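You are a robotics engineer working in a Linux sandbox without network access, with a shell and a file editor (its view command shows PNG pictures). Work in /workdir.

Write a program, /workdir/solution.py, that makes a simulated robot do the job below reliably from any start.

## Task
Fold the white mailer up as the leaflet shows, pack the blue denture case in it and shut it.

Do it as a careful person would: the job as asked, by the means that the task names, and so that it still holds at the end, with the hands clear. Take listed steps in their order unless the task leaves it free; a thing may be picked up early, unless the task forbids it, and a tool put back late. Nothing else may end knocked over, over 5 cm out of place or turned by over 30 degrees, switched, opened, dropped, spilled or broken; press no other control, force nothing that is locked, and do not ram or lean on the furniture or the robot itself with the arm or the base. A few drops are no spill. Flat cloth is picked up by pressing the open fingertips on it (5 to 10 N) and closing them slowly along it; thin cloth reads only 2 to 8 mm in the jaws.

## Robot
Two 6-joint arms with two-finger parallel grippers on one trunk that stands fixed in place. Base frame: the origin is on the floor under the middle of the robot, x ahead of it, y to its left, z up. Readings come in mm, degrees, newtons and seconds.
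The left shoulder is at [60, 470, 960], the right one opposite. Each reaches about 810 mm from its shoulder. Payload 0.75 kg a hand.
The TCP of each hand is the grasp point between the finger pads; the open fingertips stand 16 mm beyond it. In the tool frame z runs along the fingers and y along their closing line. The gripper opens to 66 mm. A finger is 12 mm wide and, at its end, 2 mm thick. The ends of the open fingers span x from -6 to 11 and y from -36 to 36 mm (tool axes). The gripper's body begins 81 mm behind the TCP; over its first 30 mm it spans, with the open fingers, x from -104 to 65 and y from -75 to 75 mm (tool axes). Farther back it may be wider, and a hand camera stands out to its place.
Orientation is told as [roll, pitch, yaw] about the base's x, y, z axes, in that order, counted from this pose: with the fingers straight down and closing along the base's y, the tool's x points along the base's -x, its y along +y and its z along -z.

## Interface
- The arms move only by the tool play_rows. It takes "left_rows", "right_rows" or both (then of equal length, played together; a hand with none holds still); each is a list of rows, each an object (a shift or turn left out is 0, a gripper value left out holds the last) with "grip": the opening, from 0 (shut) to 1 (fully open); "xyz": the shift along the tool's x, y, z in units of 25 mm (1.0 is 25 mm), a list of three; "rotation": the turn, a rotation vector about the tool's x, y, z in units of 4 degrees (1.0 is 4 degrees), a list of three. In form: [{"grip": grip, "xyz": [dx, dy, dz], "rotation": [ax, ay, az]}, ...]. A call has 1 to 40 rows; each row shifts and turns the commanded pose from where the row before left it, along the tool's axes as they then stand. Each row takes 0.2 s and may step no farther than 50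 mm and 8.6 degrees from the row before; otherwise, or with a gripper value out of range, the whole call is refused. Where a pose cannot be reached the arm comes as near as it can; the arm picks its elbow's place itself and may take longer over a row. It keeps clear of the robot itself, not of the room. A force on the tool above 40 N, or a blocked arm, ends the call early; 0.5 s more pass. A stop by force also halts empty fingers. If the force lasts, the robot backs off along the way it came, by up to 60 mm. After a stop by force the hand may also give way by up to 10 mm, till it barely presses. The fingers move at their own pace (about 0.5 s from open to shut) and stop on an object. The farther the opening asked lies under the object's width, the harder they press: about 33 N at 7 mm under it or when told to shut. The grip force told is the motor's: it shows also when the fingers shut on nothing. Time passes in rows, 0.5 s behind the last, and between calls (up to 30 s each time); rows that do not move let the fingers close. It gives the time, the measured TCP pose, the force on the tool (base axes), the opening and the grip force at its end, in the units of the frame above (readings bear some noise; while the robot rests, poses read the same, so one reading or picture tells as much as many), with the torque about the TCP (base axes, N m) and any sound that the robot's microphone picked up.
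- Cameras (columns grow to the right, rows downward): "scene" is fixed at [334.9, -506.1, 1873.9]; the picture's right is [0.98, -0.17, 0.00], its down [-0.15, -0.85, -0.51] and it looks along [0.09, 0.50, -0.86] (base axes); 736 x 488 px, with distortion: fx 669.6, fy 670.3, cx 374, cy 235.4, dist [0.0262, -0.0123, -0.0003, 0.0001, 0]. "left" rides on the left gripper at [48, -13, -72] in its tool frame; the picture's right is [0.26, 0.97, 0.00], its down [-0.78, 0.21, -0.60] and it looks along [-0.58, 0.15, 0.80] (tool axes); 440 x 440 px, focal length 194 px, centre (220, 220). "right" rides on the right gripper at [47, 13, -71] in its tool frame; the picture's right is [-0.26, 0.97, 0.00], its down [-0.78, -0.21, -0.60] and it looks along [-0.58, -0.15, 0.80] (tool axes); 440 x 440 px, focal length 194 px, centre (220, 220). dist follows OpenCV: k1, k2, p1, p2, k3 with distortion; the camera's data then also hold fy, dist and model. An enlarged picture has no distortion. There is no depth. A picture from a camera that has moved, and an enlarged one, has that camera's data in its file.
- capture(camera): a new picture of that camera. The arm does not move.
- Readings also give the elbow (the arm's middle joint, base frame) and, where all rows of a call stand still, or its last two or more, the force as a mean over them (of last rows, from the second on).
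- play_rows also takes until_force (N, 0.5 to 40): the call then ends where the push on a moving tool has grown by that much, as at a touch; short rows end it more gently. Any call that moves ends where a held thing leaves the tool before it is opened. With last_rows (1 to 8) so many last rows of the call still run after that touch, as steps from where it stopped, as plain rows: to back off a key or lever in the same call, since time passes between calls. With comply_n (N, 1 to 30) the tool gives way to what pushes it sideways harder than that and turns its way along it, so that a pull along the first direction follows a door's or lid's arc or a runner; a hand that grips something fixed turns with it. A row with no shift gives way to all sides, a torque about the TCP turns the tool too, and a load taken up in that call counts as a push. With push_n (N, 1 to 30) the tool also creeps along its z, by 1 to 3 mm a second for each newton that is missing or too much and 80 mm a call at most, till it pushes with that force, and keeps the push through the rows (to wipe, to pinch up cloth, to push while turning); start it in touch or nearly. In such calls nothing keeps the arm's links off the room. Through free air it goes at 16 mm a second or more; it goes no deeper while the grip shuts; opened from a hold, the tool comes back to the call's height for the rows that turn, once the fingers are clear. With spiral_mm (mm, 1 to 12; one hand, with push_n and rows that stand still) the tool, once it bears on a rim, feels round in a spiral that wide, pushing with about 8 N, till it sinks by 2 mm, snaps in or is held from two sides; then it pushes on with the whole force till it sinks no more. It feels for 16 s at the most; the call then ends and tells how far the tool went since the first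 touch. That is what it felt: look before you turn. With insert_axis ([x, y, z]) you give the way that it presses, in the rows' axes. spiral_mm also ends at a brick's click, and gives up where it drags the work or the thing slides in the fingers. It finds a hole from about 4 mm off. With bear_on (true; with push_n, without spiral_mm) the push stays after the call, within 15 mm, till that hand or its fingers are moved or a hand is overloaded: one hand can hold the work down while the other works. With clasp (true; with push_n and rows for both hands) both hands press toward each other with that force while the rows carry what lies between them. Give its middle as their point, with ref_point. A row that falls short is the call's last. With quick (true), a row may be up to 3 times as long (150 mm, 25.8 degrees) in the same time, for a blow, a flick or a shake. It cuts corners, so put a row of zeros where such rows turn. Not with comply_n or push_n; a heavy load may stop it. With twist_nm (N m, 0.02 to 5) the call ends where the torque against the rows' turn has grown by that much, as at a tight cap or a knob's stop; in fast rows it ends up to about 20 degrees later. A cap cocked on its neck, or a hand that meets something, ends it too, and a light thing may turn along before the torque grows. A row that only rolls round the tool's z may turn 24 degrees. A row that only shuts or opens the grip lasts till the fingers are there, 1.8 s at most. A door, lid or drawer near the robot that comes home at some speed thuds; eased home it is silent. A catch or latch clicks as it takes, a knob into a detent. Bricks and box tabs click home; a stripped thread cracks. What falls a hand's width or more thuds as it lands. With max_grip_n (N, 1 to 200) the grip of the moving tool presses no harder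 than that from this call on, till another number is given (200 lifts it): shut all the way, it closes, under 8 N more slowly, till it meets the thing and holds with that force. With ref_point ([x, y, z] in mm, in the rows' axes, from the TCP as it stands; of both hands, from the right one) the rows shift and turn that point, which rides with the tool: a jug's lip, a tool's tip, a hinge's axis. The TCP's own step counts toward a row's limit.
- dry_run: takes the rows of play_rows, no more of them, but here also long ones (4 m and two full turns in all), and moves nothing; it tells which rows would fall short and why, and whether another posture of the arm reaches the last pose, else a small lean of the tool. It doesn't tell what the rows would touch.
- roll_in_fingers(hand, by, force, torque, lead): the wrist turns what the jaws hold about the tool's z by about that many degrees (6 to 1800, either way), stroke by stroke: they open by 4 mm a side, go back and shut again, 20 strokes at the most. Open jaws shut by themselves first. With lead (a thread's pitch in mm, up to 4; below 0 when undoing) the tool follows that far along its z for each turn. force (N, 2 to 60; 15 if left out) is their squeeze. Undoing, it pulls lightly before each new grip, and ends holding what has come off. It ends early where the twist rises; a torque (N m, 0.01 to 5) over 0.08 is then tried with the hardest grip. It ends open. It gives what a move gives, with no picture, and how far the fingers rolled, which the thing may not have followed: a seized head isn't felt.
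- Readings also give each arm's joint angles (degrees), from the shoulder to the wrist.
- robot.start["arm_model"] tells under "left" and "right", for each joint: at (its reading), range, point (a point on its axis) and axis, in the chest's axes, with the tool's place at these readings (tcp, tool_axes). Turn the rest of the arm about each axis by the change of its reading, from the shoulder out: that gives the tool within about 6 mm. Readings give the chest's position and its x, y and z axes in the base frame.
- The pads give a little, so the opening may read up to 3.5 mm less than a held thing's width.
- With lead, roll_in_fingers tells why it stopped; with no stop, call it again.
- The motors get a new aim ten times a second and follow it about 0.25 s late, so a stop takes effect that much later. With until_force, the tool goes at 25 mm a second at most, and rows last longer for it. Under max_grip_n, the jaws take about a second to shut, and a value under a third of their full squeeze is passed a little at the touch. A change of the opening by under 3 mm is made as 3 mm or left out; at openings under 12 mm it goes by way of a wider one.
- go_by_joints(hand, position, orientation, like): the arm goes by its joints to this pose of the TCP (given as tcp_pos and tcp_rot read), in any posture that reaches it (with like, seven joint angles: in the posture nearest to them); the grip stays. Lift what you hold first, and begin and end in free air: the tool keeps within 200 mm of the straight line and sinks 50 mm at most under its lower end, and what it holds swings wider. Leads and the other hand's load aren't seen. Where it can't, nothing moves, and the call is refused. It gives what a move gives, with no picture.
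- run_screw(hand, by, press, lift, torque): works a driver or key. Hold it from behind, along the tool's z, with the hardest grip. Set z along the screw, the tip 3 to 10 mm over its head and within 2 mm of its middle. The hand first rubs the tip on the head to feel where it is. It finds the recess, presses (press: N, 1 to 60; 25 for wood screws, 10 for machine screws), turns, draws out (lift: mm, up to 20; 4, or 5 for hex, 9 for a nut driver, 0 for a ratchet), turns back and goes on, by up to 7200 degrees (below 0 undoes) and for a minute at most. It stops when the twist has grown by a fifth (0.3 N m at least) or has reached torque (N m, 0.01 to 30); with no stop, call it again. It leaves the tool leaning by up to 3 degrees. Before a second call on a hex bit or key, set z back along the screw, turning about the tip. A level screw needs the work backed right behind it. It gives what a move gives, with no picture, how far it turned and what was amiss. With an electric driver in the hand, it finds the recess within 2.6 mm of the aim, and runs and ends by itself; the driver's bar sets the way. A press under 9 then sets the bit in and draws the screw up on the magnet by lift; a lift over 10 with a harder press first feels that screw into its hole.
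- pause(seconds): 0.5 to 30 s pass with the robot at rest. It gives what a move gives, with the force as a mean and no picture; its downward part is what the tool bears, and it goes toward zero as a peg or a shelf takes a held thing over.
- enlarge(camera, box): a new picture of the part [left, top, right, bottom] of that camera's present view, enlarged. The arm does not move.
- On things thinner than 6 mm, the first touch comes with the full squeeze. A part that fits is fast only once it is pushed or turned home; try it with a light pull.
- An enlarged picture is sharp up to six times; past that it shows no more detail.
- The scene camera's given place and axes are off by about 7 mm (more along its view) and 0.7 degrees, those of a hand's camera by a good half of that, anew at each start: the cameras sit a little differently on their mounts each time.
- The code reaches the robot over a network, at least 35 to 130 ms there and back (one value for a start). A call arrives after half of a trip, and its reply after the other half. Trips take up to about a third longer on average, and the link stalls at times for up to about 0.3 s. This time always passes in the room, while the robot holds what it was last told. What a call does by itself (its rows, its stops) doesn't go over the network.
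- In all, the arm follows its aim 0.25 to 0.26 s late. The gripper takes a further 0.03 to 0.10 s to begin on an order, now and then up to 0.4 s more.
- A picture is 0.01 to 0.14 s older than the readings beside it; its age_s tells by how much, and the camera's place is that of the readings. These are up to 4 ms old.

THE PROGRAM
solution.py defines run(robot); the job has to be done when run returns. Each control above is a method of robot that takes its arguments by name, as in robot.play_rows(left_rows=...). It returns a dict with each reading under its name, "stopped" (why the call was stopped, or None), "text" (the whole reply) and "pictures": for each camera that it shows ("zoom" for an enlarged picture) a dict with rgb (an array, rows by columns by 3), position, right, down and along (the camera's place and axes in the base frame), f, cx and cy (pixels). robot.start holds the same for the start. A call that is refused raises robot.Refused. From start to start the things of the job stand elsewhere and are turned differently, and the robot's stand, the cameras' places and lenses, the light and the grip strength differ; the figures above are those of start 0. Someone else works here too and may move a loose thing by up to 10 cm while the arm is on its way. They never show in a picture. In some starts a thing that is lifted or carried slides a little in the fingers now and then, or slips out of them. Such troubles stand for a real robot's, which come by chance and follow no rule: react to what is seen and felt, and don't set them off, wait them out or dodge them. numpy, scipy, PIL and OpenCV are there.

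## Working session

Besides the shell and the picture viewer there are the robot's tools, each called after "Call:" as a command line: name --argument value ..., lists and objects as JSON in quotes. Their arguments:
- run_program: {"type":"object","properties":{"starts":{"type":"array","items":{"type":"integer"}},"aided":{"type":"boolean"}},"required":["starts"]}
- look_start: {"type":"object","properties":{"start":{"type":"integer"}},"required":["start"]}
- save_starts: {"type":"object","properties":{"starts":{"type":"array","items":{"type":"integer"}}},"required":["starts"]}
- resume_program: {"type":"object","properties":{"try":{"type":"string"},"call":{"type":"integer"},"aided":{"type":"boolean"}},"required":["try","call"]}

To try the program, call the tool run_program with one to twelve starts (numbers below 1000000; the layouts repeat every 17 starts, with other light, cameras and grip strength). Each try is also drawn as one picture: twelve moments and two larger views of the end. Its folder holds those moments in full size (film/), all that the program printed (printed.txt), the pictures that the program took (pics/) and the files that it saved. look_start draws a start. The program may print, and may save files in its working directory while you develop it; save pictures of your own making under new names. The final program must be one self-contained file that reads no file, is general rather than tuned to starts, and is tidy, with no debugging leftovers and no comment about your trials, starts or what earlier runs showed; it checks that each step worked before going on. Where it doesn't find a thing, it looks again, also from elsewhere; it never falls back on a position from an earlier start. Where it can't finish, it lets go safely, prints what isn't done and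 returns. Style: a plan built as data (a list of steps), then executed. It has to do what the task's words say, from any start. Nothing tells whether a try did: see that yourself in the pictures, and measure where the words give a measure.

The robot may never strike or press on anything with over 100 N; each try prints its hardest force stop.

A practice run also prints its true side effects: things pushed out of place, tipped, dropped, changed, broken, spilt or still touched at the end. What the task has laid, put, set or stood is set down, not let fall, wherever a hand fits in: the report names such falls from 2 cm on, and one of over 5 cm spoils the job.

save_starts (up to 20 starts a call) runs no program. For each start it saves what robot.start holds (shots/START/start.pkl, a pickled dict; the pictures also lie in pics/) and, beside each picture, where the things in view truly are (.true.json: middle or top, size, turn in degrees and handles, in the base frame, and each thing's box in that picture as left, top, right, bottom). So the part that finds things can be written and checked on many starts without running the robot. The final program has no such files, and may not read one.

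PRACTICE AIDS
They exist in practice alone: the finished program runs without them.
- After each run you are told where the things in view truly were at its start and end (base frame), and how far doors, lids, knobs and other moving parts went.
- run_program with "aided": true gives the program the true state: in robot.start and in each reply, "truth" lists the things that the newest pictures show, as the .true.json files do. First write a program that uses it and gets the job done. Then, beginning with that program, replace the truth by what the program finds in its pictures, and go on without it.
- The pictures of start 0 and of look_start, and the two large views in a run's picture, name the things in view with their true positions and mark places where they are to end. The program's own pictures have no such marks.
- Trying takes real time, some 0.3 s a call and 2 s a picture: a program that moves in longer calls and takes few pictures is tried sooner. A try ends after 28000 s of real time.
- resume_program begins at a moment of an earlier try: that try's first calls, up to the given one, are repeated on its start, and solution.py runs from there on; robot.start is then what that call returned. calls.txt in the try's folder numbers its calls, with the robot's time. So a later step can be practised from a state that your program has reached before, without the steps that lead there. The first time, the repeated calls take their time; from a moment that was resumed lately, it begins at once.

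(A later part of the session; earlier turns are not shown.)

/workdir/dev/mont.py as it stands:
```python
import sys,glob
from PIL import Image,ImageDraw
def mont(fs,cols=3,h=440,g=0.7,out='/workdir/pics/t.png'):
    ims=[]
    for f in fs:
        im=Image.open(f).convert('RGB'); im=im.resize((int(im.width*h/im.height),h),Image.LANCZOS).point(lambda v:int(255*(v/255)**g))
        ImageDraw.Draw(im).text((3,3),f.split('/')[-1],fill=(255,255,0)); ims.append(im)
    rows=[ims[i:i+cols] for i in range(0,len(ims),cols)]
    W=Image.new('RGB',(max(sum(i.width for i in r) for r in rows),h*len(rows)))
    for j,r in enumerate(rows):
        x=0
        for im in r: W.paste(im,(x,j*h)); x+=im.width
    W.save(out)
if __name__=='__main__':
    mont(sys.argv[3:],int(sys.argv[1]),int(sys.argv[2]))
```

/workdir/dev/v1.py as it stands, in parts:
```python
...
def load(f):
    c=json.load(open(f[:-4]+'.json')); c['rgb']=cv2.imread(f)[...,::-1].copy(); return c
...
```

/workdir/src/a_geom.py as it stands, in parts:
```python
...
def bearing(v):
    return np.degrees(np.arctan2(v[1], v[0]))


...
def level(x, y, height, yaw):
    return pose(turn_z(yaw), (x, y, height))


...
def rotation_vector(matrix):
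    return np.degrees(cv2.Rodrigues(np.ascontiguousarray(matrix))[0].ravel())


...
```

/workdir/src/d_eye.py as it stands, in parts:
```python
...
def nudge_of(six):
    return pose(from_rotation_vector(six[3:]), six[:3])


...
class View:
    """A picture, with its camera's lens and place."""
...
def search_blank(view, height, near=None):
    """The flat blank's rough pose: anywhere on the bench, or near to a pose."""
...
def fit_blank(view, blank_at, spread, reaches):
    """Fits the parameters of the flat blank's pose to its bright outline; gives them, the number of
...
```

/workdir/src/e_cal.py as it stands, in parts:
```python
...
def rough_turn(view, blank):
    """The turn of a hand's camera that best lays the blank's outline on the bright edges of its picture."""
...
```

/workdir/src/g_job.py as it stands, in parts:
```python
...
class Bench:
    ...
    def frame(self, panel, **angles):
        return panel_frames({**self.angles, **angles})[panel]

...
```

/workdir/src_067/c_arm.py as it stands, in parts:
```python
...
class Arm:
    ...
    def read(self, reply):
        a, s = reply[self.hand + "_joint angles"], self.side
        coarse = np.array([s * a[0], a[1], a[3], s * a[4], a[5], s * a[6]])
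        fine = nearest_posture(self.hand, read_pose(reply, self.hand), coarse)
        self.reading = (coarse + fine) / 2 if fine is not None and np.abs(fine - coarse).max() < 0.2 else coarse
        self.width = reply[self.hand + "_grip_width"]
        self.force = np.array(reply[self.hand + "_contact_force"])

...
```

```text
truly, parts that move: white mailer right front ear turns from 90 (shut) to 0 (open) degrees: -0 at the start, -3.4 to 157.5 on the way, 89.5 at the end; white mailer left lid wing turns from 90 (shut) to 0 (open) degrees: 0 at the start, 0 to 151.5 on the way, 90 at the end; white mailer left back ear turns from 90 (shut) to 0 (open) degrees: 0 at the start, -6.8 to 147.8 on the way, 89.4 at the end; white mailer right inner wall turns from 90 (shut) to 0 (open) degrees: -0 at the start, -0 to 109 on the way, 85.2 at the end; white mailer right wall top turns from 90 (shut) to 0 (open) degrees: -0 at the start, -0.2 to 98.5 on the way, 94 at the end; white mailer right outer wall turns from 90 (shut) to 0 (open) degrees: -0 at the start, -0.2 to 90.5 on the way, 89.5 at the end; white mailer left inner wall turns from 90 (shut) to 0 (open) degrees: -0 at the start, -0 to 110.2 on the way, 85 at the end; white mailer left wall top turns from 90 (shut) to 0 (open) degrees: -0 at the start, -0 to 95.2 on the way, 94.2 at the end
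The mailer is folded, packed and shut.

start 1034: the program ran to its end; ended at 1385 s after 784 calls; force stops 0; side effects: none; picture: runs/076_start1034/film.png
truly, at the start (base frame, mm): white mailer middle [363.0, 140.0, 741.0], turned -51.0 degrees; blue denture case middle [557.0, -19.0, 754.0], turned 30.0 degrees; white mailer inside top [366.0, 143.0, 743.0], turned -51.0 degrees; white mailer left lid wing middle [430.0, 304.0, 741.0], turned to 0.0 degrees (shut 90.0, open 0.0); white mailer left back ear middle [362.0, 264.0, 741.0], turned to 0.0 degrees (shut 90.0, open 0.0); white mailer right front ear middle [363.0, 16.0, 741.0], turned to -0.0 degrees (shut 90.0, open 0.0); white mailer lid middle [483.0, 237.0, 741.0], turned to -0.0 degrees (shut 90.0, open 0.0); leaflet middle [634.0, 446.0, 873.0], turned -39.0 degrees; white mailer tuck flap middle [540.0, 282.0, 741.0], turned to -0.0 degrees (shut 90.0, open 0.0); white mailer back wall middle [424.0, 189.0, 741.0], turned to -0.0 degrees (shut 90.0, open 0.0); white mailer left wall top middle [278.0, 246.0, 741.0], turned to -0.0 degrees (shut 90.0, open 0.0); white mailer left outer wall middle [297.0, 222.0, 741.0], turned to -0.0 degrees (shut 90.0, open 0.0); white mailer left inner wall middle [260.0, 268.0, 741.0], turned to -0.0 degrees (shut 90.0, open 0.0); white mailer front wall middle [302.0, 92.0, 741.0], turned to 0.0 degrees (shut 90.0, open 0.0); white mailer right outer wall middle [428.0, 58.0, 741.0], turned to -0.0 degrees (shut 90.0, open 0.0); white mailer right wall top middle [447.0, 35.0, 741.0], turned to -0.0 degrees (shut 90.0, open 0.0)
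truly, at the end (base frame, mm): white mailer middle [388.0, 70.0, 741.0], turned -76.0 degrees; white mailer left wall top middle [369.0, 142.0, 794.0], turned to 94.1 degrees (shut 90.0, open 0.0); white mailer left outer wall middle [369.0, 146.0, 768.0], turned to 89.5 degrees (shut 90.0, open 0.0); white mailer left lid wing middle [372.0, 135.0, 773.0], turned to 88.8 degrees (shut 90.0, open 0.0); white mailer left inner wall middle [370.0, 139.0, 768.0], turned to 85.1 degrees (shut 90.0, open 0.0); white mailer left front ear middle [341.0, 135.0, 767.0], turned to 89.4 degrees (shut 90.0, open 0.0); white mailer lid middle [388.0, 70.0, 792.0], turned to 91.3 degrees (shut 90.0, open 0.0); leaflet middle [634.0, 446.0, 873.0], turned -39.0 degrees; white mailer back wall middle [437.0, 82.0, 768.0], turned to 91.2 degrees (shut 90.0, open 0.0); white mailer tuck flap middle [340.0, 58.0, 767.0], turned to 88.2 degrees (shut 90.0, open 0.0); white mailer front wall middle [337.0, 57.0, 768.0], turned to 89.3 degrees (shut 90.0, open 0.0); white mailer right wall top middle [406.0, -3.0, 794.0], turned to 93.5 degrees (shut 90.0, open 0.0)
truly, parts that move: white mailer left lid wing turns from 90 (shut) to 0 (open) degrees: 0 at the start, 0 to 148.7 on the way, 88.8 at the end; white mailer left back ear turns from 90 (shut) to 0 (open) degrees: 0 at the start, -6.7 to 146.5 on the way, 89.4 at the end; white mailer right front ear turns from 90 (shut) to 0 (open) degrees: -0 at the start, -0 to 158 on the way, 89.6 at the end; white mailer lid turns from 90 (shut) to 0 (open) degrees: -0 at the start, -23.5 to 91.5 on the way, 91.3 at the end; white mailer tuck flap turns from 90 (shut) to 0 (open) degrees: -0 at the start, -0 to 127.9 on the way, 88.2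 at the end; white mailer back wall turns from 90 (shut) to 0 (open) degrees: -0 at the start, -0 to 139.4 on the way, 91.2 at the end; white mailer left wall top turns from 90 (shut) to 0 (open) degrees: -0 at the start, -0 to 95.1 on the way, 94.1 at the end; white mailer left outer wall turns from 90 (shut) to 0 (open) degrees: -0 at the start, -0 to 90.6 on the way, 89.5 at the end
The mailer is folded, packed and shut.

start 2010: the program ran to its end; ended at 1170 s after 652 calls; force stops 0; side effects: none; picture: runs/076_start2010/film.png
truly, at the start (base frame, mm): white mailer middle [307.0, 163.0, 741.0], turned -41.0 degrees; blue denture case middle [530.0, -22.0, 754.0], turned -93.0 degrees; white mailer inside top [310.0, 166.0, 743.0], turned -41.0 degrees; white mailer right front ear middle [330.0, 42.0, 741.0], turned to -0.0 degrees (shut 90.0, open 0.0); white mailer right wall top middle [409.0, 75.0, 741.0], turned to -0.0 degrees (shut 90.0, open 0.0); white mailer right inner wall middle [431.0, 56.0, 741.0], turned to -0.0 degrees (shut 90.0, open 0.0); white mailer right outer wall middle [386.0, 94.0, 741.0], turned to -0.0 degrees (shut 90.0, open 0.0); white mailer tuck flap middle [456.0, 334.0, 741.0], turned to -0.0 degrees (shut 90.0, open 0.0); white mailer lid middle [408.0, 280.0, 741.0], turned to -0.0 degrees (shut 90.0, open 0.0); white mailer front wall middle [256.0, 105.0, 741.0], turned to 0.0 degrees (shut 90.0, open 0.0); white mailer left lid wing middle [344.0, 337.0, 741.0], turned to 0.0 degrees (shut 90.0, open 0.0); leaflet middle [629.0, 437.0, 873.0], turned -55.0 degrees; white mailer right lid wing middle [474.0, 224.0, 741.0], turned to 0.0 degrees (shut 90.0, open 0.0); white mailer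 right back ear middle [431.0, 157.0, 741.0], turned to 0.0 degrees (shut 90.0, open 0.0); white mailer back wall middle [358.0, 222.0, 741.0], turned to -0.0 degrees (shut 90.0, open 0.0); white mailer left back ear middle [284.0, 285.0, 741.0], turned to 0.0 degrees (shut 90.0, open 0.0)
truly, at the end (base frame, mm): white mailer middle [396.0, 64.0, 741.0], turned -77.0 degrees; blue denture case middle [391.0, 74.0, 757.0], turned 6.0 degrees; white mailer inside top [400.0, 65.0, 743.0], turned -77.0 degrees; leaflet middle [629.0, 437.0, 873.0], turned -55.0 degrees; white mailer left wall top middle [379.0, 138.0, 794.0], turned to 94.2 degrees (shut 90.0, open 0.0); white mailer left outer wall middle [379.0, 141.0, 768.0], turned to 89.5 degrees (shut 90.0, open 0.0); white mailer left lid wing middle [382.0, 130.0, 773.0], turned to 89.0 degrees (shut 90.0, open 0.0); white mailer left inner wall middle [380.0, 134.0, 768.0], turned to 85.0 degrees (shut 90.0, open 0.0); white mailer left front ear middle [351.0, 131.0, 767.0], turned to 89.4 degrees (shut 90.0, open 0.0)
truly, parts that move: white mailer right front ear turns from 90 (shut) to 0 (open) degrees: -0 at the start, -8.1 to 151.8 on the way, 89.4 at the end; white mailer right wall top turns from 90 (shut) to 0 (open) degrees: -0 at the start, -0.2 to 98.4 on the way, 94.1 at the end; white mailer right inner wall turns from 90 (shut) to 0 (open) degrees: -0 at the start, -0 to 109.7 on the way, 85.1 at the end; white mailer right outer wall turns from 90 (shut) to 0 (open) degrees: -0 at the start, -0 to 90.5 on the way, 89.5 at the end; white mailer tuck flap turns from 90 (shut) to 0 (open) degrees: -0 at the start, -0 to 120.1 on the way, 88 at the end; white mailer lid turns from 90 (shut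) to 0 (open) degrees: -0 at the start, -20.3 to 91.5 on the way, 91.5 at the end; white mailer front wall turns from 90 (shut) to 0 (open) degrees: 0 at the start, 0 to 138.5 on the way, 89.3 at the end; white mailer left lid wing turns from 90 (shut) to 0 (open) degrees: 0 at the start, 0 to 151.5 on the way, 89 at the end
The mailer is folded, packed and shut.

start 2018: the program ran to its end; ended at 1179 s after 697 calls; force stops 0; side effects: none; picture: runs/076_start2018/film.png
truly, at the start (base frame, mm): white mailer middle [328.0, 250.0, 741.0], turned -57.0 degrees; blue denture case middle [528.0, 101.0, 754.0], turned 94.0 degrees; white mailer inside top [331.0, 252.0, 743.0], turned -57.0 degrees; white mailer left back ear middle [339.0, 373.0, 741.0], turned to 0.0 degrees (shut 90.0, open 0.0); white mailer left outer wall middle [271.0, 338.0, 741.0], turned to -0.0 degrees (shut 90.0, open 0.0); white mailer left wall top middle [254.0, 363.0, 741.0], turned to -0.0 degrees (shut 90.0, open 0.0); white mailer left inner wall middle [238.0, 387.0, 741.0], turned to -0.0 degrees (shut 90.0, open 0.0); white mailer left lid wing middle [411.0, 407.0, 741.0], turned to 0.0 degrees (shut 90.0, open 0.0); white mailer back wall middle [393.0, 293.0, 741.0], turned to -0.0 degrees (shut 90.0, open 0.0); white mailer left front ear middle [211.0, 289.0, 741.0], turned to -0.0 degrees (shut 90.0, open 0.0); white mailer lid middle [457.0, 334.0, 741.0], turned to -0.0 degrees (shut 90.0, open 0.0); white mailer front wall middle [263.0, 208.0, 741.0], turned to 0.0 degrees (shut 90.0, open 0.0); white mailer tuck flap middle [518.0, 374.0, 741.0], turned to -0.0 degrees (shut 90.0, open 0.0); white mailer right back ear middle [445.0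, 210.0, 741.0], turned to 0.0 degrees (shut 90.0, open 0.0); white mailer right outer wall middle [385.0, 162.0, 741.0], turned to -0.0 degrees (shut 90.0, open 0.0); white mailer right lid wing middle [505.0, 263.0, 741.0], turned to 0.0 degrees (shut 90.0, open 0.0)
truly, at the end (base frame, mm): white mailer middle [393.0, 53.0, 741.0], turned -81.0 degrees; white mailer inside top [397.0, 53.0, 743.0], turned -81.0 degrees; white mailer left wall top middle [380.0, 127.0, 794.0], turned to 94.2 degrees (shut 90.0, open 0.0); white mailer left outer wall middle [380.0, 130.0, 768.0], turned to 89.5 degrees (shut 90.0, open 0.0); white mailer left lid wing middle [382.0, 119.0, 773.0], turned to 89.7 degrees (shut 90.0, open 0.0); white mailer left front ear middle [351.0, 122.0, 767.0], turned to 89.4 degrees (shut 90.0, open 0.0); white mailer left inner wall middle [381.0, 123.0, 768.0], turned to 85.0 degrees (shut 90.0, open 0.0); white mailer left back ear middle [409.0, 132.0, 766.0], turned to 89.4 degrees (shut 90.0, open 0.0); leaflet middle [640.0, 445.0, 873.0], turned -46.0 degrees; white mailer lid middle [393.0, 53.0, 792.0], turned to 91.3 degrees (shut 90.0, open 0.0); white mailer front wall middle [342.0, 44.0, 768.0], turned to 89.2 degrees (shut 90.0, open 0.0); white mailer tuck flap middle [345.0, 45.0, 767.0], turned to 88.3 degrees (shut 90.0, open 0.0); white mailer back wall middle [443.0, 61.0, 768.0], turned to 91.3 degrees (shut 90.0, open 0.0)
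truly, parts that move: white mailer left back ear turns from 90 (shut) to 0 (open) degrees: 0 at the start, -7.2 to 149.2 on the way, 89.4 at the end; white mailer left outer wall turns from 90 (shut) to 0 (open) degrees: -0 at the start, -0 to 90.6 on the way, 89.5 at the end; white mailer left wall top turns from 90 (shut) to 0 (open) degrees: -0 at the start, -0 to 95.3 on the way, 94.2 at the end; white mailer left inner wall turns from 90 (shut) to 0 (open) degrees: -0 at the start, -0 to 109.9 on the way, 85 at the end; white mailer left lid wing turns from 90 (shut) to 0 (open) degrees: 0 at the start, 0 to 151.1 on the way, 89.7 at the end; white mailer back wall turns from 90 (shut) to 0 (open) degrees: -0 at the start, -0 to 139.7 on the way, 91.3 at the end; white mailer left front ear turns from 90 (shut) to 0 (open) degrees: -0 at the start, -2.3 to 156.5 on the way, 89.4 at the end; white mailer lid turns from 90 (shut) to 0 (open) degrees: -0 at the start, -23.6 to 91.3 on the way, 91.3 at the end
The mailer is folded, packed and shut.

start 2021: the program ran to its end; ended at 787 s after 349 calls; force stops 0; side effects: none; picture: runs/076_start2021/film.png
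truly, at the start (base frame, mm): white mailer middle [378.0, -49.0, 741.0], turned -112.0 degrees; blue denture case middle [407.0, -329.0, 754.0], turned 130.0 degrees; white mailer inside top [382.0, -50.0, 743.0], turned -112.0 degrees; white mailer front wall middle [306.0, -20.0, 741.0], turned to 0.0 degrees (shut 90.0, open 0.0); white mailer left front ear middle [342.0, 70.0, 741.0], turned to -0.0 degrees (shut 90.0, open 0.0); white mailer left outer wall middle [417.0, 49.0, 741.0], turned to -0.0 degrees (shut 90.0, open 0.0); white mailer left wall top middle [428.0, 77.0, 741.0], turned to -0.0 degrees (shut 90.0, open 0.0); white mailer back wall middle [451.0, -78.0, 741.0], turned to -0.0 degrees (shut 90.0, open 0.0); white mailer left back ear middle [485.0, 13.0, 741.0], turned to 0.0 degrees (shut 90.0, open 0.0); white mailer right front ear middle [271.0, -111.0, 741.0], turned to -0.0 degrees (shut 90.0, open 0.0); white mailer left inner wall middle [438.0, 104.0, 741.0], turned to -0.0 degrees (shut 90.0, open 0.0); white mailer right outer wall middle [339.0, -146.0, 741.0], turned to -0.0 degrees (shut 90.0, open 0.0); white mailer right wall top middle [328.0, -174.0, 741.0], turned to -0.0 degrees (shut 90.0, open 0.0); white mailer right back ear middle [413.0, -167.0, 741.0], turned to 0.0 degrees (shut 90.0, open 0.0); white mailer lid middle [521.0, -106.0, 741.0], turned to -0.0 degrees (shut 90.0, open 0.0); white mailer right inner wall middle [318.0, -201.0, 741.0], turned to -0.0 degrees (shut 90.0, open 0.0)
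truly, at the end (base frame, mm): white mailer middle [378.0, -49.0, 741.0], turned -112.0 degrees; blue denture case middle [407.0, -329.0, 754.0], turned 130.0 degrees; white mailer inside top [382.0, -50.0, 743.0], turned -112.0 degrees; flask bottom middle [304.0, -510.0, 754.0], turned -90.0 degrees; flask middle middle [394.0, -510.0, 750.0], turned -90.0 degrees; flask bottom middle [304.0, -635.0, 754.0], turned -90.0 degrees; flask middle middle [394.0, -635.0, 750.0], turned -90.0 degrees; flask lid middle [484.0, -510.0, 745.0], turned -90.0 degrees; flask lid middle [484.0, -635.0, 745.0], turned -90.0 degrees; mixing tile middle [314.0, -785.0, 743.0], turned -90.0 degrees; clamp base middle [449.0, -785.0, 825.0], turned -90.0 degrees; white mailer left inner wall middle [438.0, 104.0, 741.0], turned to -0.0 degrees (shut 90.0, open 0.0); white mailer left front ear middle [342.0, 70.0, 741.0], turned to -0.0 degrees (shut 90.0, open 0.0); white mailer left wall top middle [428.0, 77.0, 741.0], turned to -0.0 degrees (shut 90.0, open 0.0); white mailer left outer wall middle [417.0, 49.0, 741.0], turned to -0.0 degrees (shut 90.0, open 0.0)
truly, parts that move: white mailer front wall turns from 90 (shut) to 0 (open) degrees: 0 at the start, 0 to 0 on the way, 0 at the end; white mailer left front ear turns from 90 (shut) to 0 (open) degrees: -0 at the start, -0 to -0 on the way, -0 at the end; white mailer left outer wall turns from 90 (shut) to 0 (open) degrees: -0 at the start, -0 to -0 on the way, -0 at the end; white mailer left wall top turns from 90 (shut) to 0 (open) degrees: -0 at the start, -0 to -0 on the way, -0 at the end; white mailer back wall turns from 90 (shut) to 0 (open) degrees: -0 at the start, -0 to -0 on the way, -0 at the end;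 white mailer left back ear turns from 90 (shut) to 0 (open) degrees: 0 at the start, 0 to 0 on the way, 0 at the end; white mailer right front ear turns from 90 (shut) to 0 (open) degrees: -0 at the start, -0 to -0 on the way, -0 at the end; white mailer left inner wall turns from 90 (shut) to 0 (open) degrees: -0 at the start, -0 to -0 on the way, -0 at the end
calibrate on the flat mailer: the left hand's camera does not find the mailer
calibrate on the flat mailer: the left hand's camera does not find the mailer
calibrate on the flat mailer: the left hand's camera does not find the mailer
calibrate on the flat mailer: the left hand's camera does not find the mailer
Stopped (the left hand's camera does not find the mailer). Not done: calibrate on the flat mailer; survey the bench; slide the case out of the way; slide the mailer to the bench's edge; calibrate at the place of work; fold the front wall up; raise the back wall; fold the back wall up; set the mailer between the hands; fold the left ears in; fold the right ears in; roll the left wall over its ears; roll the right wall over its ears; fold the tuck; pack the case; turn the case along the box; fold the left wing; fold the right wing; shut the lid.
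```

```bash
cd /workdir; ls runs/076_start2021/pics/*.png | head -50 | xargs -n1 basename | tr '\n' ' '; python3 dev/mont.py 6 210 $(ls runs/076_start2021/pics/*.png | head -28); cat src/e_cal.py
```

```text
000_left.png 000_right.png 000_scene.png 003_scene.png 004_zoom.png 007_left.png 009_left.png 012_left.png 014_left.png 017_left.png 019_left.png 022_left.png 026_left.png 029_left.png 031_left.png 034_left.png 037_scene.png 038_zoom.png 041_left.png 043_left.png 046_left.png 049_left.png 051_left.png 054_left.png 058_left.png 061_left.png 064_left.png 066_left.png 069_left.png 073_scene.png 074_zoom.png 077_left.png 079_left.png 081_left.png 084_left.png 086_left.png 088_left.png 092_left.png 095_left.png 097_left.png 099_left.png 102_left.png 106_scene.png 107_zoom.png 112_scene.png 113_zoom.png 115_left.png 117_left.png 120_left.png 122_left.png 

# ---------------------------------------------------------------- calibrating arms and cameras on the flat blank

BENCH_HEIGHT = 740.0  # a first guess only; the cameras measure it
MIDDLE = np.array([388.0, 52.0])  # where both hands work well
OFFSET_SPREAD = np.array([1.0, 0.6, 0.6, 2.2, 2.0, 2.5])
MOUNT_SPREAD = np.array([3.0, 3.0, 4.0, 0.45, 0.45, 0.45])
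SCENE_SPREAD = np.array([6.0, 6.0, 10.0, 0.6, 0.6, 0.6])
SIGHT_NOISE = np.array([0.5, 0.5, 0.5, 0.2, 0.2, 0.2])
MARKS = np.array([(x, y, CARD) for x in (-150.0, 150.0) for y in (-80.0, 200.0)])


def rough_turn(view, blank):
    """The turn of a hand's camera that best lays the blank's outline on the bright edges of its picture."""
    light = cv2.GaussianBlur(np.log(view.grey + 0.3 * np.percentile(view.grey, 95)), (0, 0), 2.5)
    slope = np.stack(np.gradient(light)[::-1], -1)
    slope = slope / (np.linalg.norm(slope, axis=2, keepdims=True) + 0.01)
    points, outward = place(blank, RIM[::2]), RIM_OUT[::2] @ blank[:3, :3].T
    normals = edge_normals(view, points, np.cross(UP, outward), outward)[1]

    def score(angles):
        pixels = view.pixels(points, view.frame @ pose(from_rotation_vector(angles)))
        return -((sample(slope, pixels) * normals).sum(1) * view.shows(pixels)).sum()

    steps = np.arange(-9.0, 9.1, 1.0)
    return pose(from_rotation_vector(max(((a, b, c) for a in steps for b in steps for c in steps[::3]), key=score)))


@dataclass
class Sight:
    """A hand's picture of the flat blank, and where the blank lay in it, in the camera's frame."""
    hand: str
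    reading: np.ndarray
    view: View
    lie: int
    blank: np.ndarray = None


class Eyes:
    """The cameras, with what has been learnt of their true places."""

    def __init__(self, rig):
        self.rig = rig
        start = rig.robot.start["pictures"]
        self.scene = View(start["scene"])
        self.lenses = {hand: View(start[hand]) for hand in HANDS}
        self.told_mounts = {hand: inverse(arm.tool) @ self.lenses[hand].told for hand, arm in rig.arms.items()}
        self.mounts = dict(self.told_mounts)
        self.lies, self.sights, self.scene_views = [], [], []

    def overview(self):
        view = View(self.rig.robot.capture(camera="scene")["pictures"]["scene"])
        view.frame = self.scene.frame
        return view

    def close_up(self, points, margin=25.0):
        """An enlarged picture of the scene round some points."""
        scale = self.scene.focal[0] / np.linalg.norm(points.mean(0) - self.scene.frame[:3, 3])
        pixels, size = self.scene.pixels(points), self.scene.size
        low, high = pixels.min(0) - margin * scale, pixels.max(0) + margin * scale
        half = size / 2 * np.clip(((high - low) / size).max(), 1 / 6, 1.0)
        middle = np.clip((low + high) / 2, half, size - half)
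        box = [int(v) for v in (*np.ceil(middle - half), *np.floor(middle + half))]
        view = View(self.rig.robot.enlarge(camera="scene", box=box)["pictures"]["zoom"])
        view.frame = self.relaid(view)
        return view

    def track(self, box, angles, creases):
        """The mailer's place and creases as the scene camera shows them, and how much of it shows so.
        If it is not near by, it is sought farther off."""
        def near(at):
            likeness = Likeness(self.close_up(box_points(at, angles), 45.0))
            first = likeness.fit(at, angles, creases)
            if first[2] > 0.4:
                return first
            return max(first, likeness.fit(*first[:2], ["back", "lid", *creases]), key=lambda f: f[2])

        fit = near(box)
        if fit[2] < 0.36:
            wide = Likeness(self.close_up(box_points(box, angles), 140.0))
            fit = max(fit, near(wide.fit(box, angles, creases, 125.0, 45.0, 5.0)[0]), key=lambda f: f[2])
        return fit

    def hand_view(self, hand):
        view = View(self.rig.robot.capture(camera=hand)["pictures"][hand])
        view.frame = self.rig.arms[hand].tool @ self.mounts[hand]
        return view

    def hidden_share(self, hand, q, height):
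        """How much of an arm stands between the scene camera and the middle of the bench."""
        below = self.scene.on_plane(self.scene.pixels(np.vstack(arm_points(hand, q))), height)
        return np.clip(1.5 - np.linalg.norm(below[:, :2] - MIDDLE - (60.0, -20.0), axis=1) / 320.0, 0.0, 1.0).mean()

    def viewpoints(self, hand, blank, count, seed):
        """Postures over the work, as unlike as can be, from which the hand's camera sees much of the blank."""
        chance, lens, height = np.random.default_rng(seed), self.lenses[hand], blank[2, 3]
        middle, rim, found = np.r_[(blank[:2, 3] + MIDDLE) / 2, height], place(blank, RIM[::4]), []
        for _ in range(2500):
            spot = middle + chance.uniform((-80, -100, 95), (60, 80, 135))
            heading = bearing(spot - SHOULDER[hand]) + chance.uniform(-55, 55)
            tool = pose(attitude(heading, chance.uniform(5, 58), chance.uniform(-180, 180)), spot)
            q = easy_posture(hand, tool, 15.0)
            if q is not None and room(hand, q, height + 60) > 14:
                pixels = lens.pixels(rim, tool @ self.mounts[hand])
                found.append(((lens.shows(pixels, 15) & lens.unhidden(pixels)).mean(), q))
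        found = np.array([q for _, q in sorted(found, key=lambda f: -f[0])[:max(40, len(found) // 4)]])
        weights, chosen = np.array([2.0, 1.0, 1.0, 0.8, 1.0, 0.5]), [found[0]]
        while len(chosen) < count:
            apart = np.linalg.norm((found[:, None] - np.array(chosen)) * weights, axis=2).min(1)
            chosen.append(found[apart.argmax()])
        return sorted(chosen, key=lambda q: q[5])

    def measure(self, sight):
        """Finds the blank in a hand's picture, starting from where it is expected."""
        view, lie = sight.view, self.lies[sight.lie]
        view.frame = forward(sight.hand, sight.reading + self.rig.arms[sight.hand].offsets) @ self.mounts[sight.hand]
        view.frame = view.frame @ rough_turn(view, lie)
        x, good, shown = fit_blank(view, lambda p: lie @ nudge_of(p), [20, 20, 20, 6, 6, 6], (12, 8, 5, 4, 3, 2, 2))
        sight.blank = inverse(view.frame) @ lie @ nudge_of(x) if good > max(130, 0.75 * shown) else None

    def adjust(self):
        """Fits joint offsets, camera mounts and the blank's places to all sights; gives the typical miss in mm."""
        sights, first = [s for s in self.sights if s.blank is not None], self.lies
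        spread = np.r_[OFFSET_SPREAD, MOUNT_SPREAD, OFFSET_SPREAD, MOUNT_SPREAD, 20.0, [15.0, 15.0, 2.0] * len(first)]

        def unpack(z):
            x = z * spread
            offsets = dict(zip(HANDS, (x[:6], x[12:18])))
            mounts = {hand: self.told_mounts[hand] @ nudge_of(x[k:k + 6]) for hand, k in zip(HANDS, (6, 18))}
            lift = pose(position=x[24] * UP)
            return offsets, mounts, [lift @ slid(lie, p) for lie, p in zip(first, x[25:].reshape(-1, 3))]

        def misses(z):
            offsets, mounts, lies = unpack(z)
            rows = []
            for s in sights:
                seen = lies[s.lie] @ inverse(s.blank) @ inverse(mounts[s.hand])
                step = inverse(forward(s.hand, s.reading + offsets[s.hand])) @ seen
                rows.append(np.r_[step[:3, 3], rotation_vector(step[:3, :3])])
            return np.array(rows)

        def costs(z):
            scaled = misses(z) / SIGHT_NOISE
            return np.r_[(scaled / (1 + (scaled ** 2).sum(1, keepdims=True) / 25) ** 0.25).ravel(), z]

        z = least_squares(costs, np.zeros(len(spread)), diff_step=1e-4, max_nfev=25).x
        offsets, self.mounts, self.lies = unpack(z)
        for hand, arm in self.rig.arms.items():
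            arm.correct(offsets[hand])
        return np.median(np.linalg.norm(misses(z)[:, :3], axis=1))

    def place_scene(self):
        """Corrects the scene camera's place so that the blank, wherever it was seen, comes to lie where it truly lay."""
        def costs(z):
            frame = self.scene.told @ nudge_of(z * SCENE_SPREAD)
            return np.r_[np.ravel([view.pixels(place(lie, MARKS), frame @ inverse(self.scene.told) @ view.told) - pixels
                                   for (view, pixels), lie in zip(self.scene_views, self.lies)]) / 0.4, z]

        self.scene.frame = self.scene.told @ nudge_of(least_squares(costs, np.zeros(6), diff_step=1e-4).x * SCENE_SPREAD)

    def find_blank(self, lookout):
        """Measures the flat blank with the scene camera, where a picture of the bench suggests it.
        Gives the number of the place where it lies, or None."""
        height = self.lies[-1][2, 3] if self.lies else BENCH_HEIGHT
        rough = search_blank(lookout, height)
        if lookout.on_hand:
            rough = search_blank(self.overview(), height, rough)
        view = self.close_up(place(rough, RIM))
        blank = rough @ level(*fit_blank(view, lambda p: rough @ level(*p), [10, 10, 20, 3], (12, 8, 5, 3, 2))[0])
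        x, good, shown = fit_blank(view, lambda p: blank @ nudge_of(p), [5, 5, 5, 1, 1, 1], (3, 2))
        if good < max(200, 0.5 * shown):
            return None
        seen = place(blank @ nudge_of(x), MARKS)
        if not any(np.abs(last.pixels(seen, self.relaid(last)) - pixels).max() < 2.5 for last, pixels in self.scene_views[-1:]):
            self.lies = self.lies + [level(*blank[:2, 3], self.lies[0][2, 3] if self.lies else blank[2, 3], bearing(blank[:, 0]))]
            self.scene_views.append((view, view.pixels(seen)))
        return len(self.lies) - 1

    def relaid(self, view):
        """The true frame of a picture of the scene camera."""
        return self.scene.frame @ inverse(self.scene.told) @ view.told
```

View /workdir/pics/t.png

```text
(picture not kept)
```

```bash
cd /workdir && sed -n 1,195p src/d_eye.py
```

```text
# ---------------------------------------------------------------- pictures

def nudge_of(six):
    return pose(from_rotation_vector(six[3:]), six[:3])


def sample(image, pixels):
    pixels = np.clip(pixels, -9, 9999).astype(np.float32)
    if not pixels.size:
        return np.zeros(pixels.shape[:-1] + image.shape[2:])
    flat = pixels.reshape(len(pixels), -1, 2)
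    out = cv2.remap(image, flat[..., 0], flat[..., 1], cv2.INTER_LINEAR, borderMode=cv2.BORDER_REPLICATE)
    return out.reshape(pixels.shape[:-1] + image.shape[2:])


class View:
    """A picture, with its camera's lens and place."""

    def __init__(self, picture):
        self.rgb = picture["rgb"].astype(np.float32)
        self.grey = cv2.GaussianBlur(self.rgb.mean(2), (0, 0), 0.7)
        self.size = np.array(self.grey.shape[::-1])
        self.on_hand = self.size[0] == self.size[1]
        u, _, v = np.linalg.svd(np.stack([picture[axis] for axis in ("right", "down", "along")], 1))
        self.told = self.frame = pose(u @ v, picture["position"])
        self.focal = np.array([picture["f"], picture.get("fy", picture["f"])])
        self.centre = np.array([picture["cx"], picture["cy"]]) - 0.5
        self.bulge = picture.get("dist", (0.0, 0.0))[:2]

    def pixels(self, points, frame=None):
        seen = place(inverse(self.frame if frame is None else frame), points)
        ray = seen[..., :2] / np.maximum(seen[..., 2:], 1e-3)
        r2 = np.minimum((ray ** 2).sum(-1, keepdims=True), 1.0)
        return self.centre + self.focal * ray * (1 + self.bulge[0] * r2 + self.bulge[1] * r2 ** 2)

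    def on_plane(self, pixels, height):
        ray = (np.asarray(pixels, float) - self.centre) / self.focal
        ray = ray / (1 + self.bulge[0] * (ray ** 2).sum(-1, keepdims=True))
        ray = np.concatenate([ray, np.ones_like(ray[..., :1])], -1) @ self.frame[:3, :3].T
        return self.frame[:3, 3] + ray * (height - self.frame[2, 3]) / ray[..., 2:]

    def shows(self, pixels, margin=3):
        return ((pixels > margin) & (pixels < self.size - 1 - margin)).all(-1)

    def unhidden(self, pixels):
        """False for the part of a hand's picture that its own fingers may fill."""
        return (pixels[..., 1] < self.centre[1] - 50 + np.abs(pixels[..., 0] - self.centre[0])) | (not self.on_hand)


class Chart:
    """A picture laid out on the bench's plane: rows run along x, columns along y."""

    def __init__(self, view, height, step):
        self.origin, self.step = np.array([100.0, -520.0]), step
        self.cells = np.stack(np.meshgrid(np.arange(100.0, 860.0, step), np.arange(-520.0, 600.0, step),
                                          indexing="ij"), -1)
        self.points = np.concatenate([self.cells, np.full_like(self.cells[..., :1], height)], -1)
        pixels = view.pixels(self.points)
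        self.seen = view.shows(pixels) & view.unhidden(pixels)
        blur = 0.4 * step * view.focal[0] / (1.3 * (view.frame[2, 3] - height))
        self.rgb = sample(cv2.GaussianBlur(view.rgb, (0, 0), blur), pixels)
        self.light = np.log(self.rgb.mean(2) + 6)
        self.slope = np.stack(np.gradient(self.light), -1) * self.seen[..., None]

    def indices(self, points):
        return np.rint((np.asarray(points)[..., 1::-1] - self.origin[::-1]) / self.step).astype(np.int32)

    def at(self, image, points):
        return sample(image, (np.asarray(points)[..., 1::-1] - self.origin[::-1]) / self.step)


# ---------------------------------------------------------------- the flat blank

RIM = np.c_[OUTLINE[1], np.full(len(OUTLINE[1]), CARD)][OUTLINE[3]]
RIM_OUT = np.c_[OUTLINE[2], np.zeros(len(OUTLINE[2]))][OUTLINE[3]]


def search_blank(view, height, near=None):
    """The flat blank's rough pose: anywhere on the bench, or near to a pose."""
    chart = Chart(view, height + CARD, 4.0)
    slope = chart.slope / (np.linalg.norm(chart.slope, axis=2, keepdims=True) + 0.03)
    allowed = near is None or np.linalg.norm(chart.cells - near[:2, 3], axis=2) < 70
    reach, found = 68, []
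    for yaw in range(-180, 180, 2) if near is None else bearing(near[:, 0]) + np.arange(-14, 15, 2):
        cells = np.rint(RIM @ turn_z(yaw).T / chart.step).astype(int) + reach
        score = 0.0
        for axis in range(2):
            kernel = np.zeros((2 * reach + 1,) * 2, np.float32)
            np.add.at(kernel, (cells[:, 0], cells[:, 1]), -(RIM_OUT @ turn_z(yaw).T)[:, axis] / len(RIM))
            score = score + allowed * cv2.filter2D(slope[..., axis].copy(), -1, kernel, borderType=cv2.BORDER_CONSTANT)
        found.append((score.max(), *chart.cells[np.unravel_index(score.argmax(), score.shape)], height, yaw))
    return level(*max(found)[1:])


def edge_normals(view, points, along, outward):
    pixels = view.pixels(points)
    tangent = view.pixels(points + 0.5 * along) - pixels
    normals = tangent[:, ::-1] * (1, -1) / (np.linalg.norm(tangent, axis=1, keepdims=True) + 1e-9)
    side = ((view.pixels(points + 0.5 * outward) - pixels) * normals).sum(1, keepdims=True)
    return pixels, normals * np.where(side < 0, -1, 1)


def nearest_peak(strength, offsets, clear, reach):
    """For each row of edge strengths the offset and the height of the nearest clear peak."""
    rows = np.arange(len(strength))
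    k = ((np.minimum(strength, clear) + 0.1 * strength) * np.exp(-0.5 * (offsets / reach) ** 2))[:, 1:-1].argmax(1) + 1
    for _ in range(3):
        climb = (strength[rows, k + 1] > strength[rows, k]).astype(int) - (strength[rows, k - 1] > strength[rows, k])
        k = np.clip(k + climb, 1, len(offsets) - 2)
    a, b, c = (strength[rows, k + d] for d in (-1, 0, 1))
    return offsets[k] + (offsets[1] - offsets[0]) * np.clip(0.5 * (a - c) / (a - 2 * b + c - 1e-6), -1, 1), b


def fit_lines(misses, start, spread, found, noise):
    """Robust least squares with a prior about zero; gives the parameters and the last misses."""
    x = start
    base = misses(x)
    slopes = np.stack([(misses(x + 0.01 * step) - base) / 0.01 for step in np.diag(spread)], 1)
    for _ in range(4):
        weight = found / (1 + (base / noise) ** 2) ** 2 / (4 * noise) ** 2
        normal = slopes.T @ (slopes * weight[:, None]) + np.eye(len(x))
        step = np.linalg.solve(normal, -slopes.T @ (weight * base) - x / spread)
        x, base = x + step * spread, base + slopes @ step
    return x, base


def fit_blank(view, blank_at, spread, reaches):
    """Fits the parameters of the flat blank's pose to its bright outline; gives them, the number of
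    outline points that agree and the number in view."""
    x, spread = np.zeros(len(spread)), np.asarray(spread, float)
    for reach in reaches:
        blank = blank_at(x)
        outward = RIM_OUT @ blank[:3, :3].T
        pixels, normals = edge_normals(view, place(blank, RIM), np.cross(blank[:3, 2], outward), outward)
        offsets = np.arange(-reach - 1, reach + 5.01, 0.5)
        grey = sample(view.grey, pixels[:, None] + offsets[:, None] * normals[:, None])
        shown = view.shows(pixels)
        if shown.sum() < 30:
            return x, 0, 1
        white = np.percentile(grey[shown], 85)
        free = (grey[:, :-10] > 0.5 * white) & (grey[:, 10:] > 0.22 * white)
        shift, height = nearest_peak((grey[:, :-10] - grey[:, 2:-8]) * free / white, offsets[1:-9], 0.1, reach)
        found, goal = shown & (height > 0.03), (pixels * normals).sum(1) + shift
        x, misses = fit_lines(lambda p: (view.pixels(place(blank_at(p), RIM)) * normals).sum(1) - goal,
                              x, spread, found, max(0.5, reach / 4))
    return x, int((found & (np.abs(misses) < 1.0)).sum()), int((shown & free.any(1)).sum())


# ---------------------------------------------------------------- the bench and the case

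def blank_cover(chart, poses, panels=PANELS):
    """The chart's cells under the flat blank's panels, at any of some poses."""
    covered = np.zeros(chart.seen.shape, np.uint8)
    for blank in poses:
        for name in panels:
            outline = PANELS[name][3]
            cv2.fillPoly(covered, [chart.indices(place(blank, np.c_[outline, np.zeros(len(outline))]))], 1)
    return covered > 0


def clearance(chart, taken):
    """For each cell the distance in mm to the nearest one that is taken."""
    return chart.step * cv2.distanceTransform((~taken).astype(np.uint8), cv2.DIST_L2, 5)


def find_bench_edge(views, blank):
    """The edge of the bench at which the hands can best work, as a frame on it with its y pointing inward.
    Only lines at the bench's height fall together when pictures from many places are laid on its plane."""
    lines, weights = 0.0, 0.5
    for view in views:
        chart = Chart(view, blank[2, 3], 2.0)
        slope = chart.slope[..., 0] + 1j * chart.slope[..., 1]
        weight = chart.seen * (view.focal[0] / np.linalg.norm(chart.points - view.frame[:3, 3], axis=2)) ** 2
        lines, weights = lines + weight * slope ** 2 / (np.abs(slope) ** 2 + 0.0009), weights + weight
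    chosen = (chart.cells[..., 0] > PLATE_X + 30) & (clearance(chart, blank_cover(chart, [blank])) > 5) & (weights > 0.8)
    cells, lines, found = chart.cells[chosen], (lines / weights)[chosen], []
    for heading in np.arange(80.0, 280.0, 0.5):
        normal = turn_z(heading)[:2, 0]
        votes = 2.0 * (lines * np.exp(-2j * np.radians(heading))).real.clip(0)
        where = (cells @ normal + 1200.0) / 2.0
        score = sum(np.bincount(where.astype(int) + k, votes * share, 1200)
                    for k, share in enumerate((1 - where % 1, where % 1)))
        score = score - np.maximum(np.roll(score, 4), np.roll(score, -4))
        far = 2.0 * np.arange(1200) - 1200.0
        score[far < blank[:2, 3] @ normal + 30] = 0
        found.append((score.max(), heading, far[score.argmax()]))
    plain = [line for line in found if line[0] > 90]
    if not plain:
        return None
    _, heading, far = max(plain, key=lambda line: (abs(line[1] - 225) < 25, line[0]))
    return level(*(far * turn_z(heading)[:2, 0]), blank[2, 3], heading + 90)
```

```bash
cd /workdir && cat runs/076_start2021/pics/007_left.json; echo; cat > dev/t70.py <<'P'
import sys,glob,json
exec(''.join(open(f).read() for f in sorted(glob.glob('/workdir/src/[a-y]*.py'))))
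np.set_printoptions(precision=1,suppress=True,linewidth=200)
def V(f):
    j=json.load(open(f[:-4]+'.json')); j['rgb']=cv2.imread(f)[...,::-1].copy(); return View(j)
if __name__=='__main__':
  for d in sys.argv[1:]:
    fs=sorted(glob.glob(f'/workdir/runs/{d}/pics/*.png'))[3:]
    sc,view=V(fs[0]),V(fs[1])
    rough=search_blank(sc,740.)
    blank = rough @ level(*fit_blank(view, lambda p: rough @ level(*p), [10, 10, 20, 3], (12, 8, 5, 3, 2))[0])
    x, good, shown = fit_blank(view, lambda p: blank @ nudge_of(p), [5, 5, 5, 1, 1, 1], (3, 2))
    print(d,'rough',rough[:3,3],bearing(rough[:,0]).round(1),'fit',blank[:3,3],bearing(blank[:,0]).round(1),x,good,shown)
    lie=blank
    for f in fs[2:13]:
        v=V(f); r=rough_turn(v,lie); v.frame=v.frame@r
        x, good, shown = fit_blank(v, lambda p: lie @ nudge_of(p), [20, 20, 20, 6, 6, 6], (12, 8, 5, 4, 3, 2, 2))
        print('  ',f[-12:],rotation_vector(r[:3,:3]),x,good,shown,good>max(130,.75*shown))
P
python3 dev/t70.py 076_start2021 075_start1018
```

```text
{"position": [389.3, -100.5, 938.2], "right": [-0.9585, -0.2838, 0.0268], "down": [-0.2599, 0.9086, 0.3271], "along": [-0.1171, 0.3065, -0.9447], "f": 194.2, "cx": 220.0, "cy": 220.0, "age_s": 0.094}
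076_start2021 rough [340. -12. 740.] -112.0 fit [341.3 -13.7 738.3] -111.3 [ 0.4 -0.4  2.8 -0.6  0.3  0. ] 559 620
   007_left.png [9. 0. 3.] [ 0.1  3.7 -2.9 -0.2  1.3 -1.4] 27 288 False
   009_left.png [-9. -6.  6.] [ 3.9 26.5  1.5 -2.8  1.3 -6.7] 271 278 True
   012_left.png [ 0. -9.  6.] [ 0.3  4.7  2.6 -0.4  0.5  0.4] 108 355 False
   014_left.png [-4. -5.  9.] [-3.8 -1.9 -0.2  2.3  1.4 -1.3] 61 195 False
   017_left.png [ 0.  3. -3.] [-1.2  1.5 -0.3  0.4 -1.1  0.5] 44 234 False
   019_left.png [ 7.  1. -6.] [ 1.5  1.3 -3.6 -1.  -0.3  0.7] 42 299 False
   022_left.png [2. 6. 6.] [ 0.   0.2  2.4 -2.1 -1.2  0.2] 77 327 False
   026_left.png [-5. -2. -9.] [-0.5  0.3  1.3 -1.   0.  -0.4] 34 334 False
   029_left.png [-7. -9.  6.] [ 0.8  7.6  4.8 -3.   1.  -1.8] 87 323 False
   031_left.png [ 9. -9.  6.] [ 3.9 -3.6  1.6 -0.5 -1.   0.8] 66 293 False
   034_left.png [-6. -9.  6.] [ 2.7 12.8  0.9 -4.2  1.  -4. ] 165 307 False
075_start1018 rough [376. -56. 740.] -112.0 fit [374.  -55.5 744.6] -111.3 [-0.1 -0.   0.2  0.5 -0.3 -0. ] 591 620
   007_left.png [ 3. -1.  6.] [-7.8 -0.1  3.9 -1.  -3.3 -1.6] 381 386 True
   009_left.png [-3. -3.  6.] [-21.8  -4.8   8.5  -0.8  -1.7  -2.5] 289 297 True
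   012_left.png [-1. -7.  3.] [-11.4  -5.2   2.6   0.8  -1.1  -2.6] 461 469 True
   014_left.png [2. 0. 3.] [-1.9 -3.9 10.2 -2.4 -4.6  0.9] 325 339 True
   017_left.png [-2. -6.  3.] [-2.3 -2.   4.7  0.5 -3.8 -2.2] 388 396 True
   019_left.png [-3. -3.  3.] [-0.9 -1.   6.3  0.1 -4.6 -0.8] 313 316 True
   022_left.png [2. 0. 6.] [-14.8  -0.1   5.9  -1.5  -2.1  -1. ] 354 357 True
   025_left.png [ 2. -2.  6.] [-16.9  -3.4   4.3  -0.3  -0.2  -0.9] 363 374 True
   028_left.png [3. 2. 6.] [-8.5  2.1 -0.8 -0.1 -4.1 -2. ] 336 354 True
   031_left.png [-0. -5.  3.] [-17.8  -3.6   5.3  -0.6  -2.1  -1.2] 471 475 True
   033_left.png [ 1. -1.  3.] [-6.4  0.8  5.8 -1.5 -2.6  0.6] 354 363 True
```

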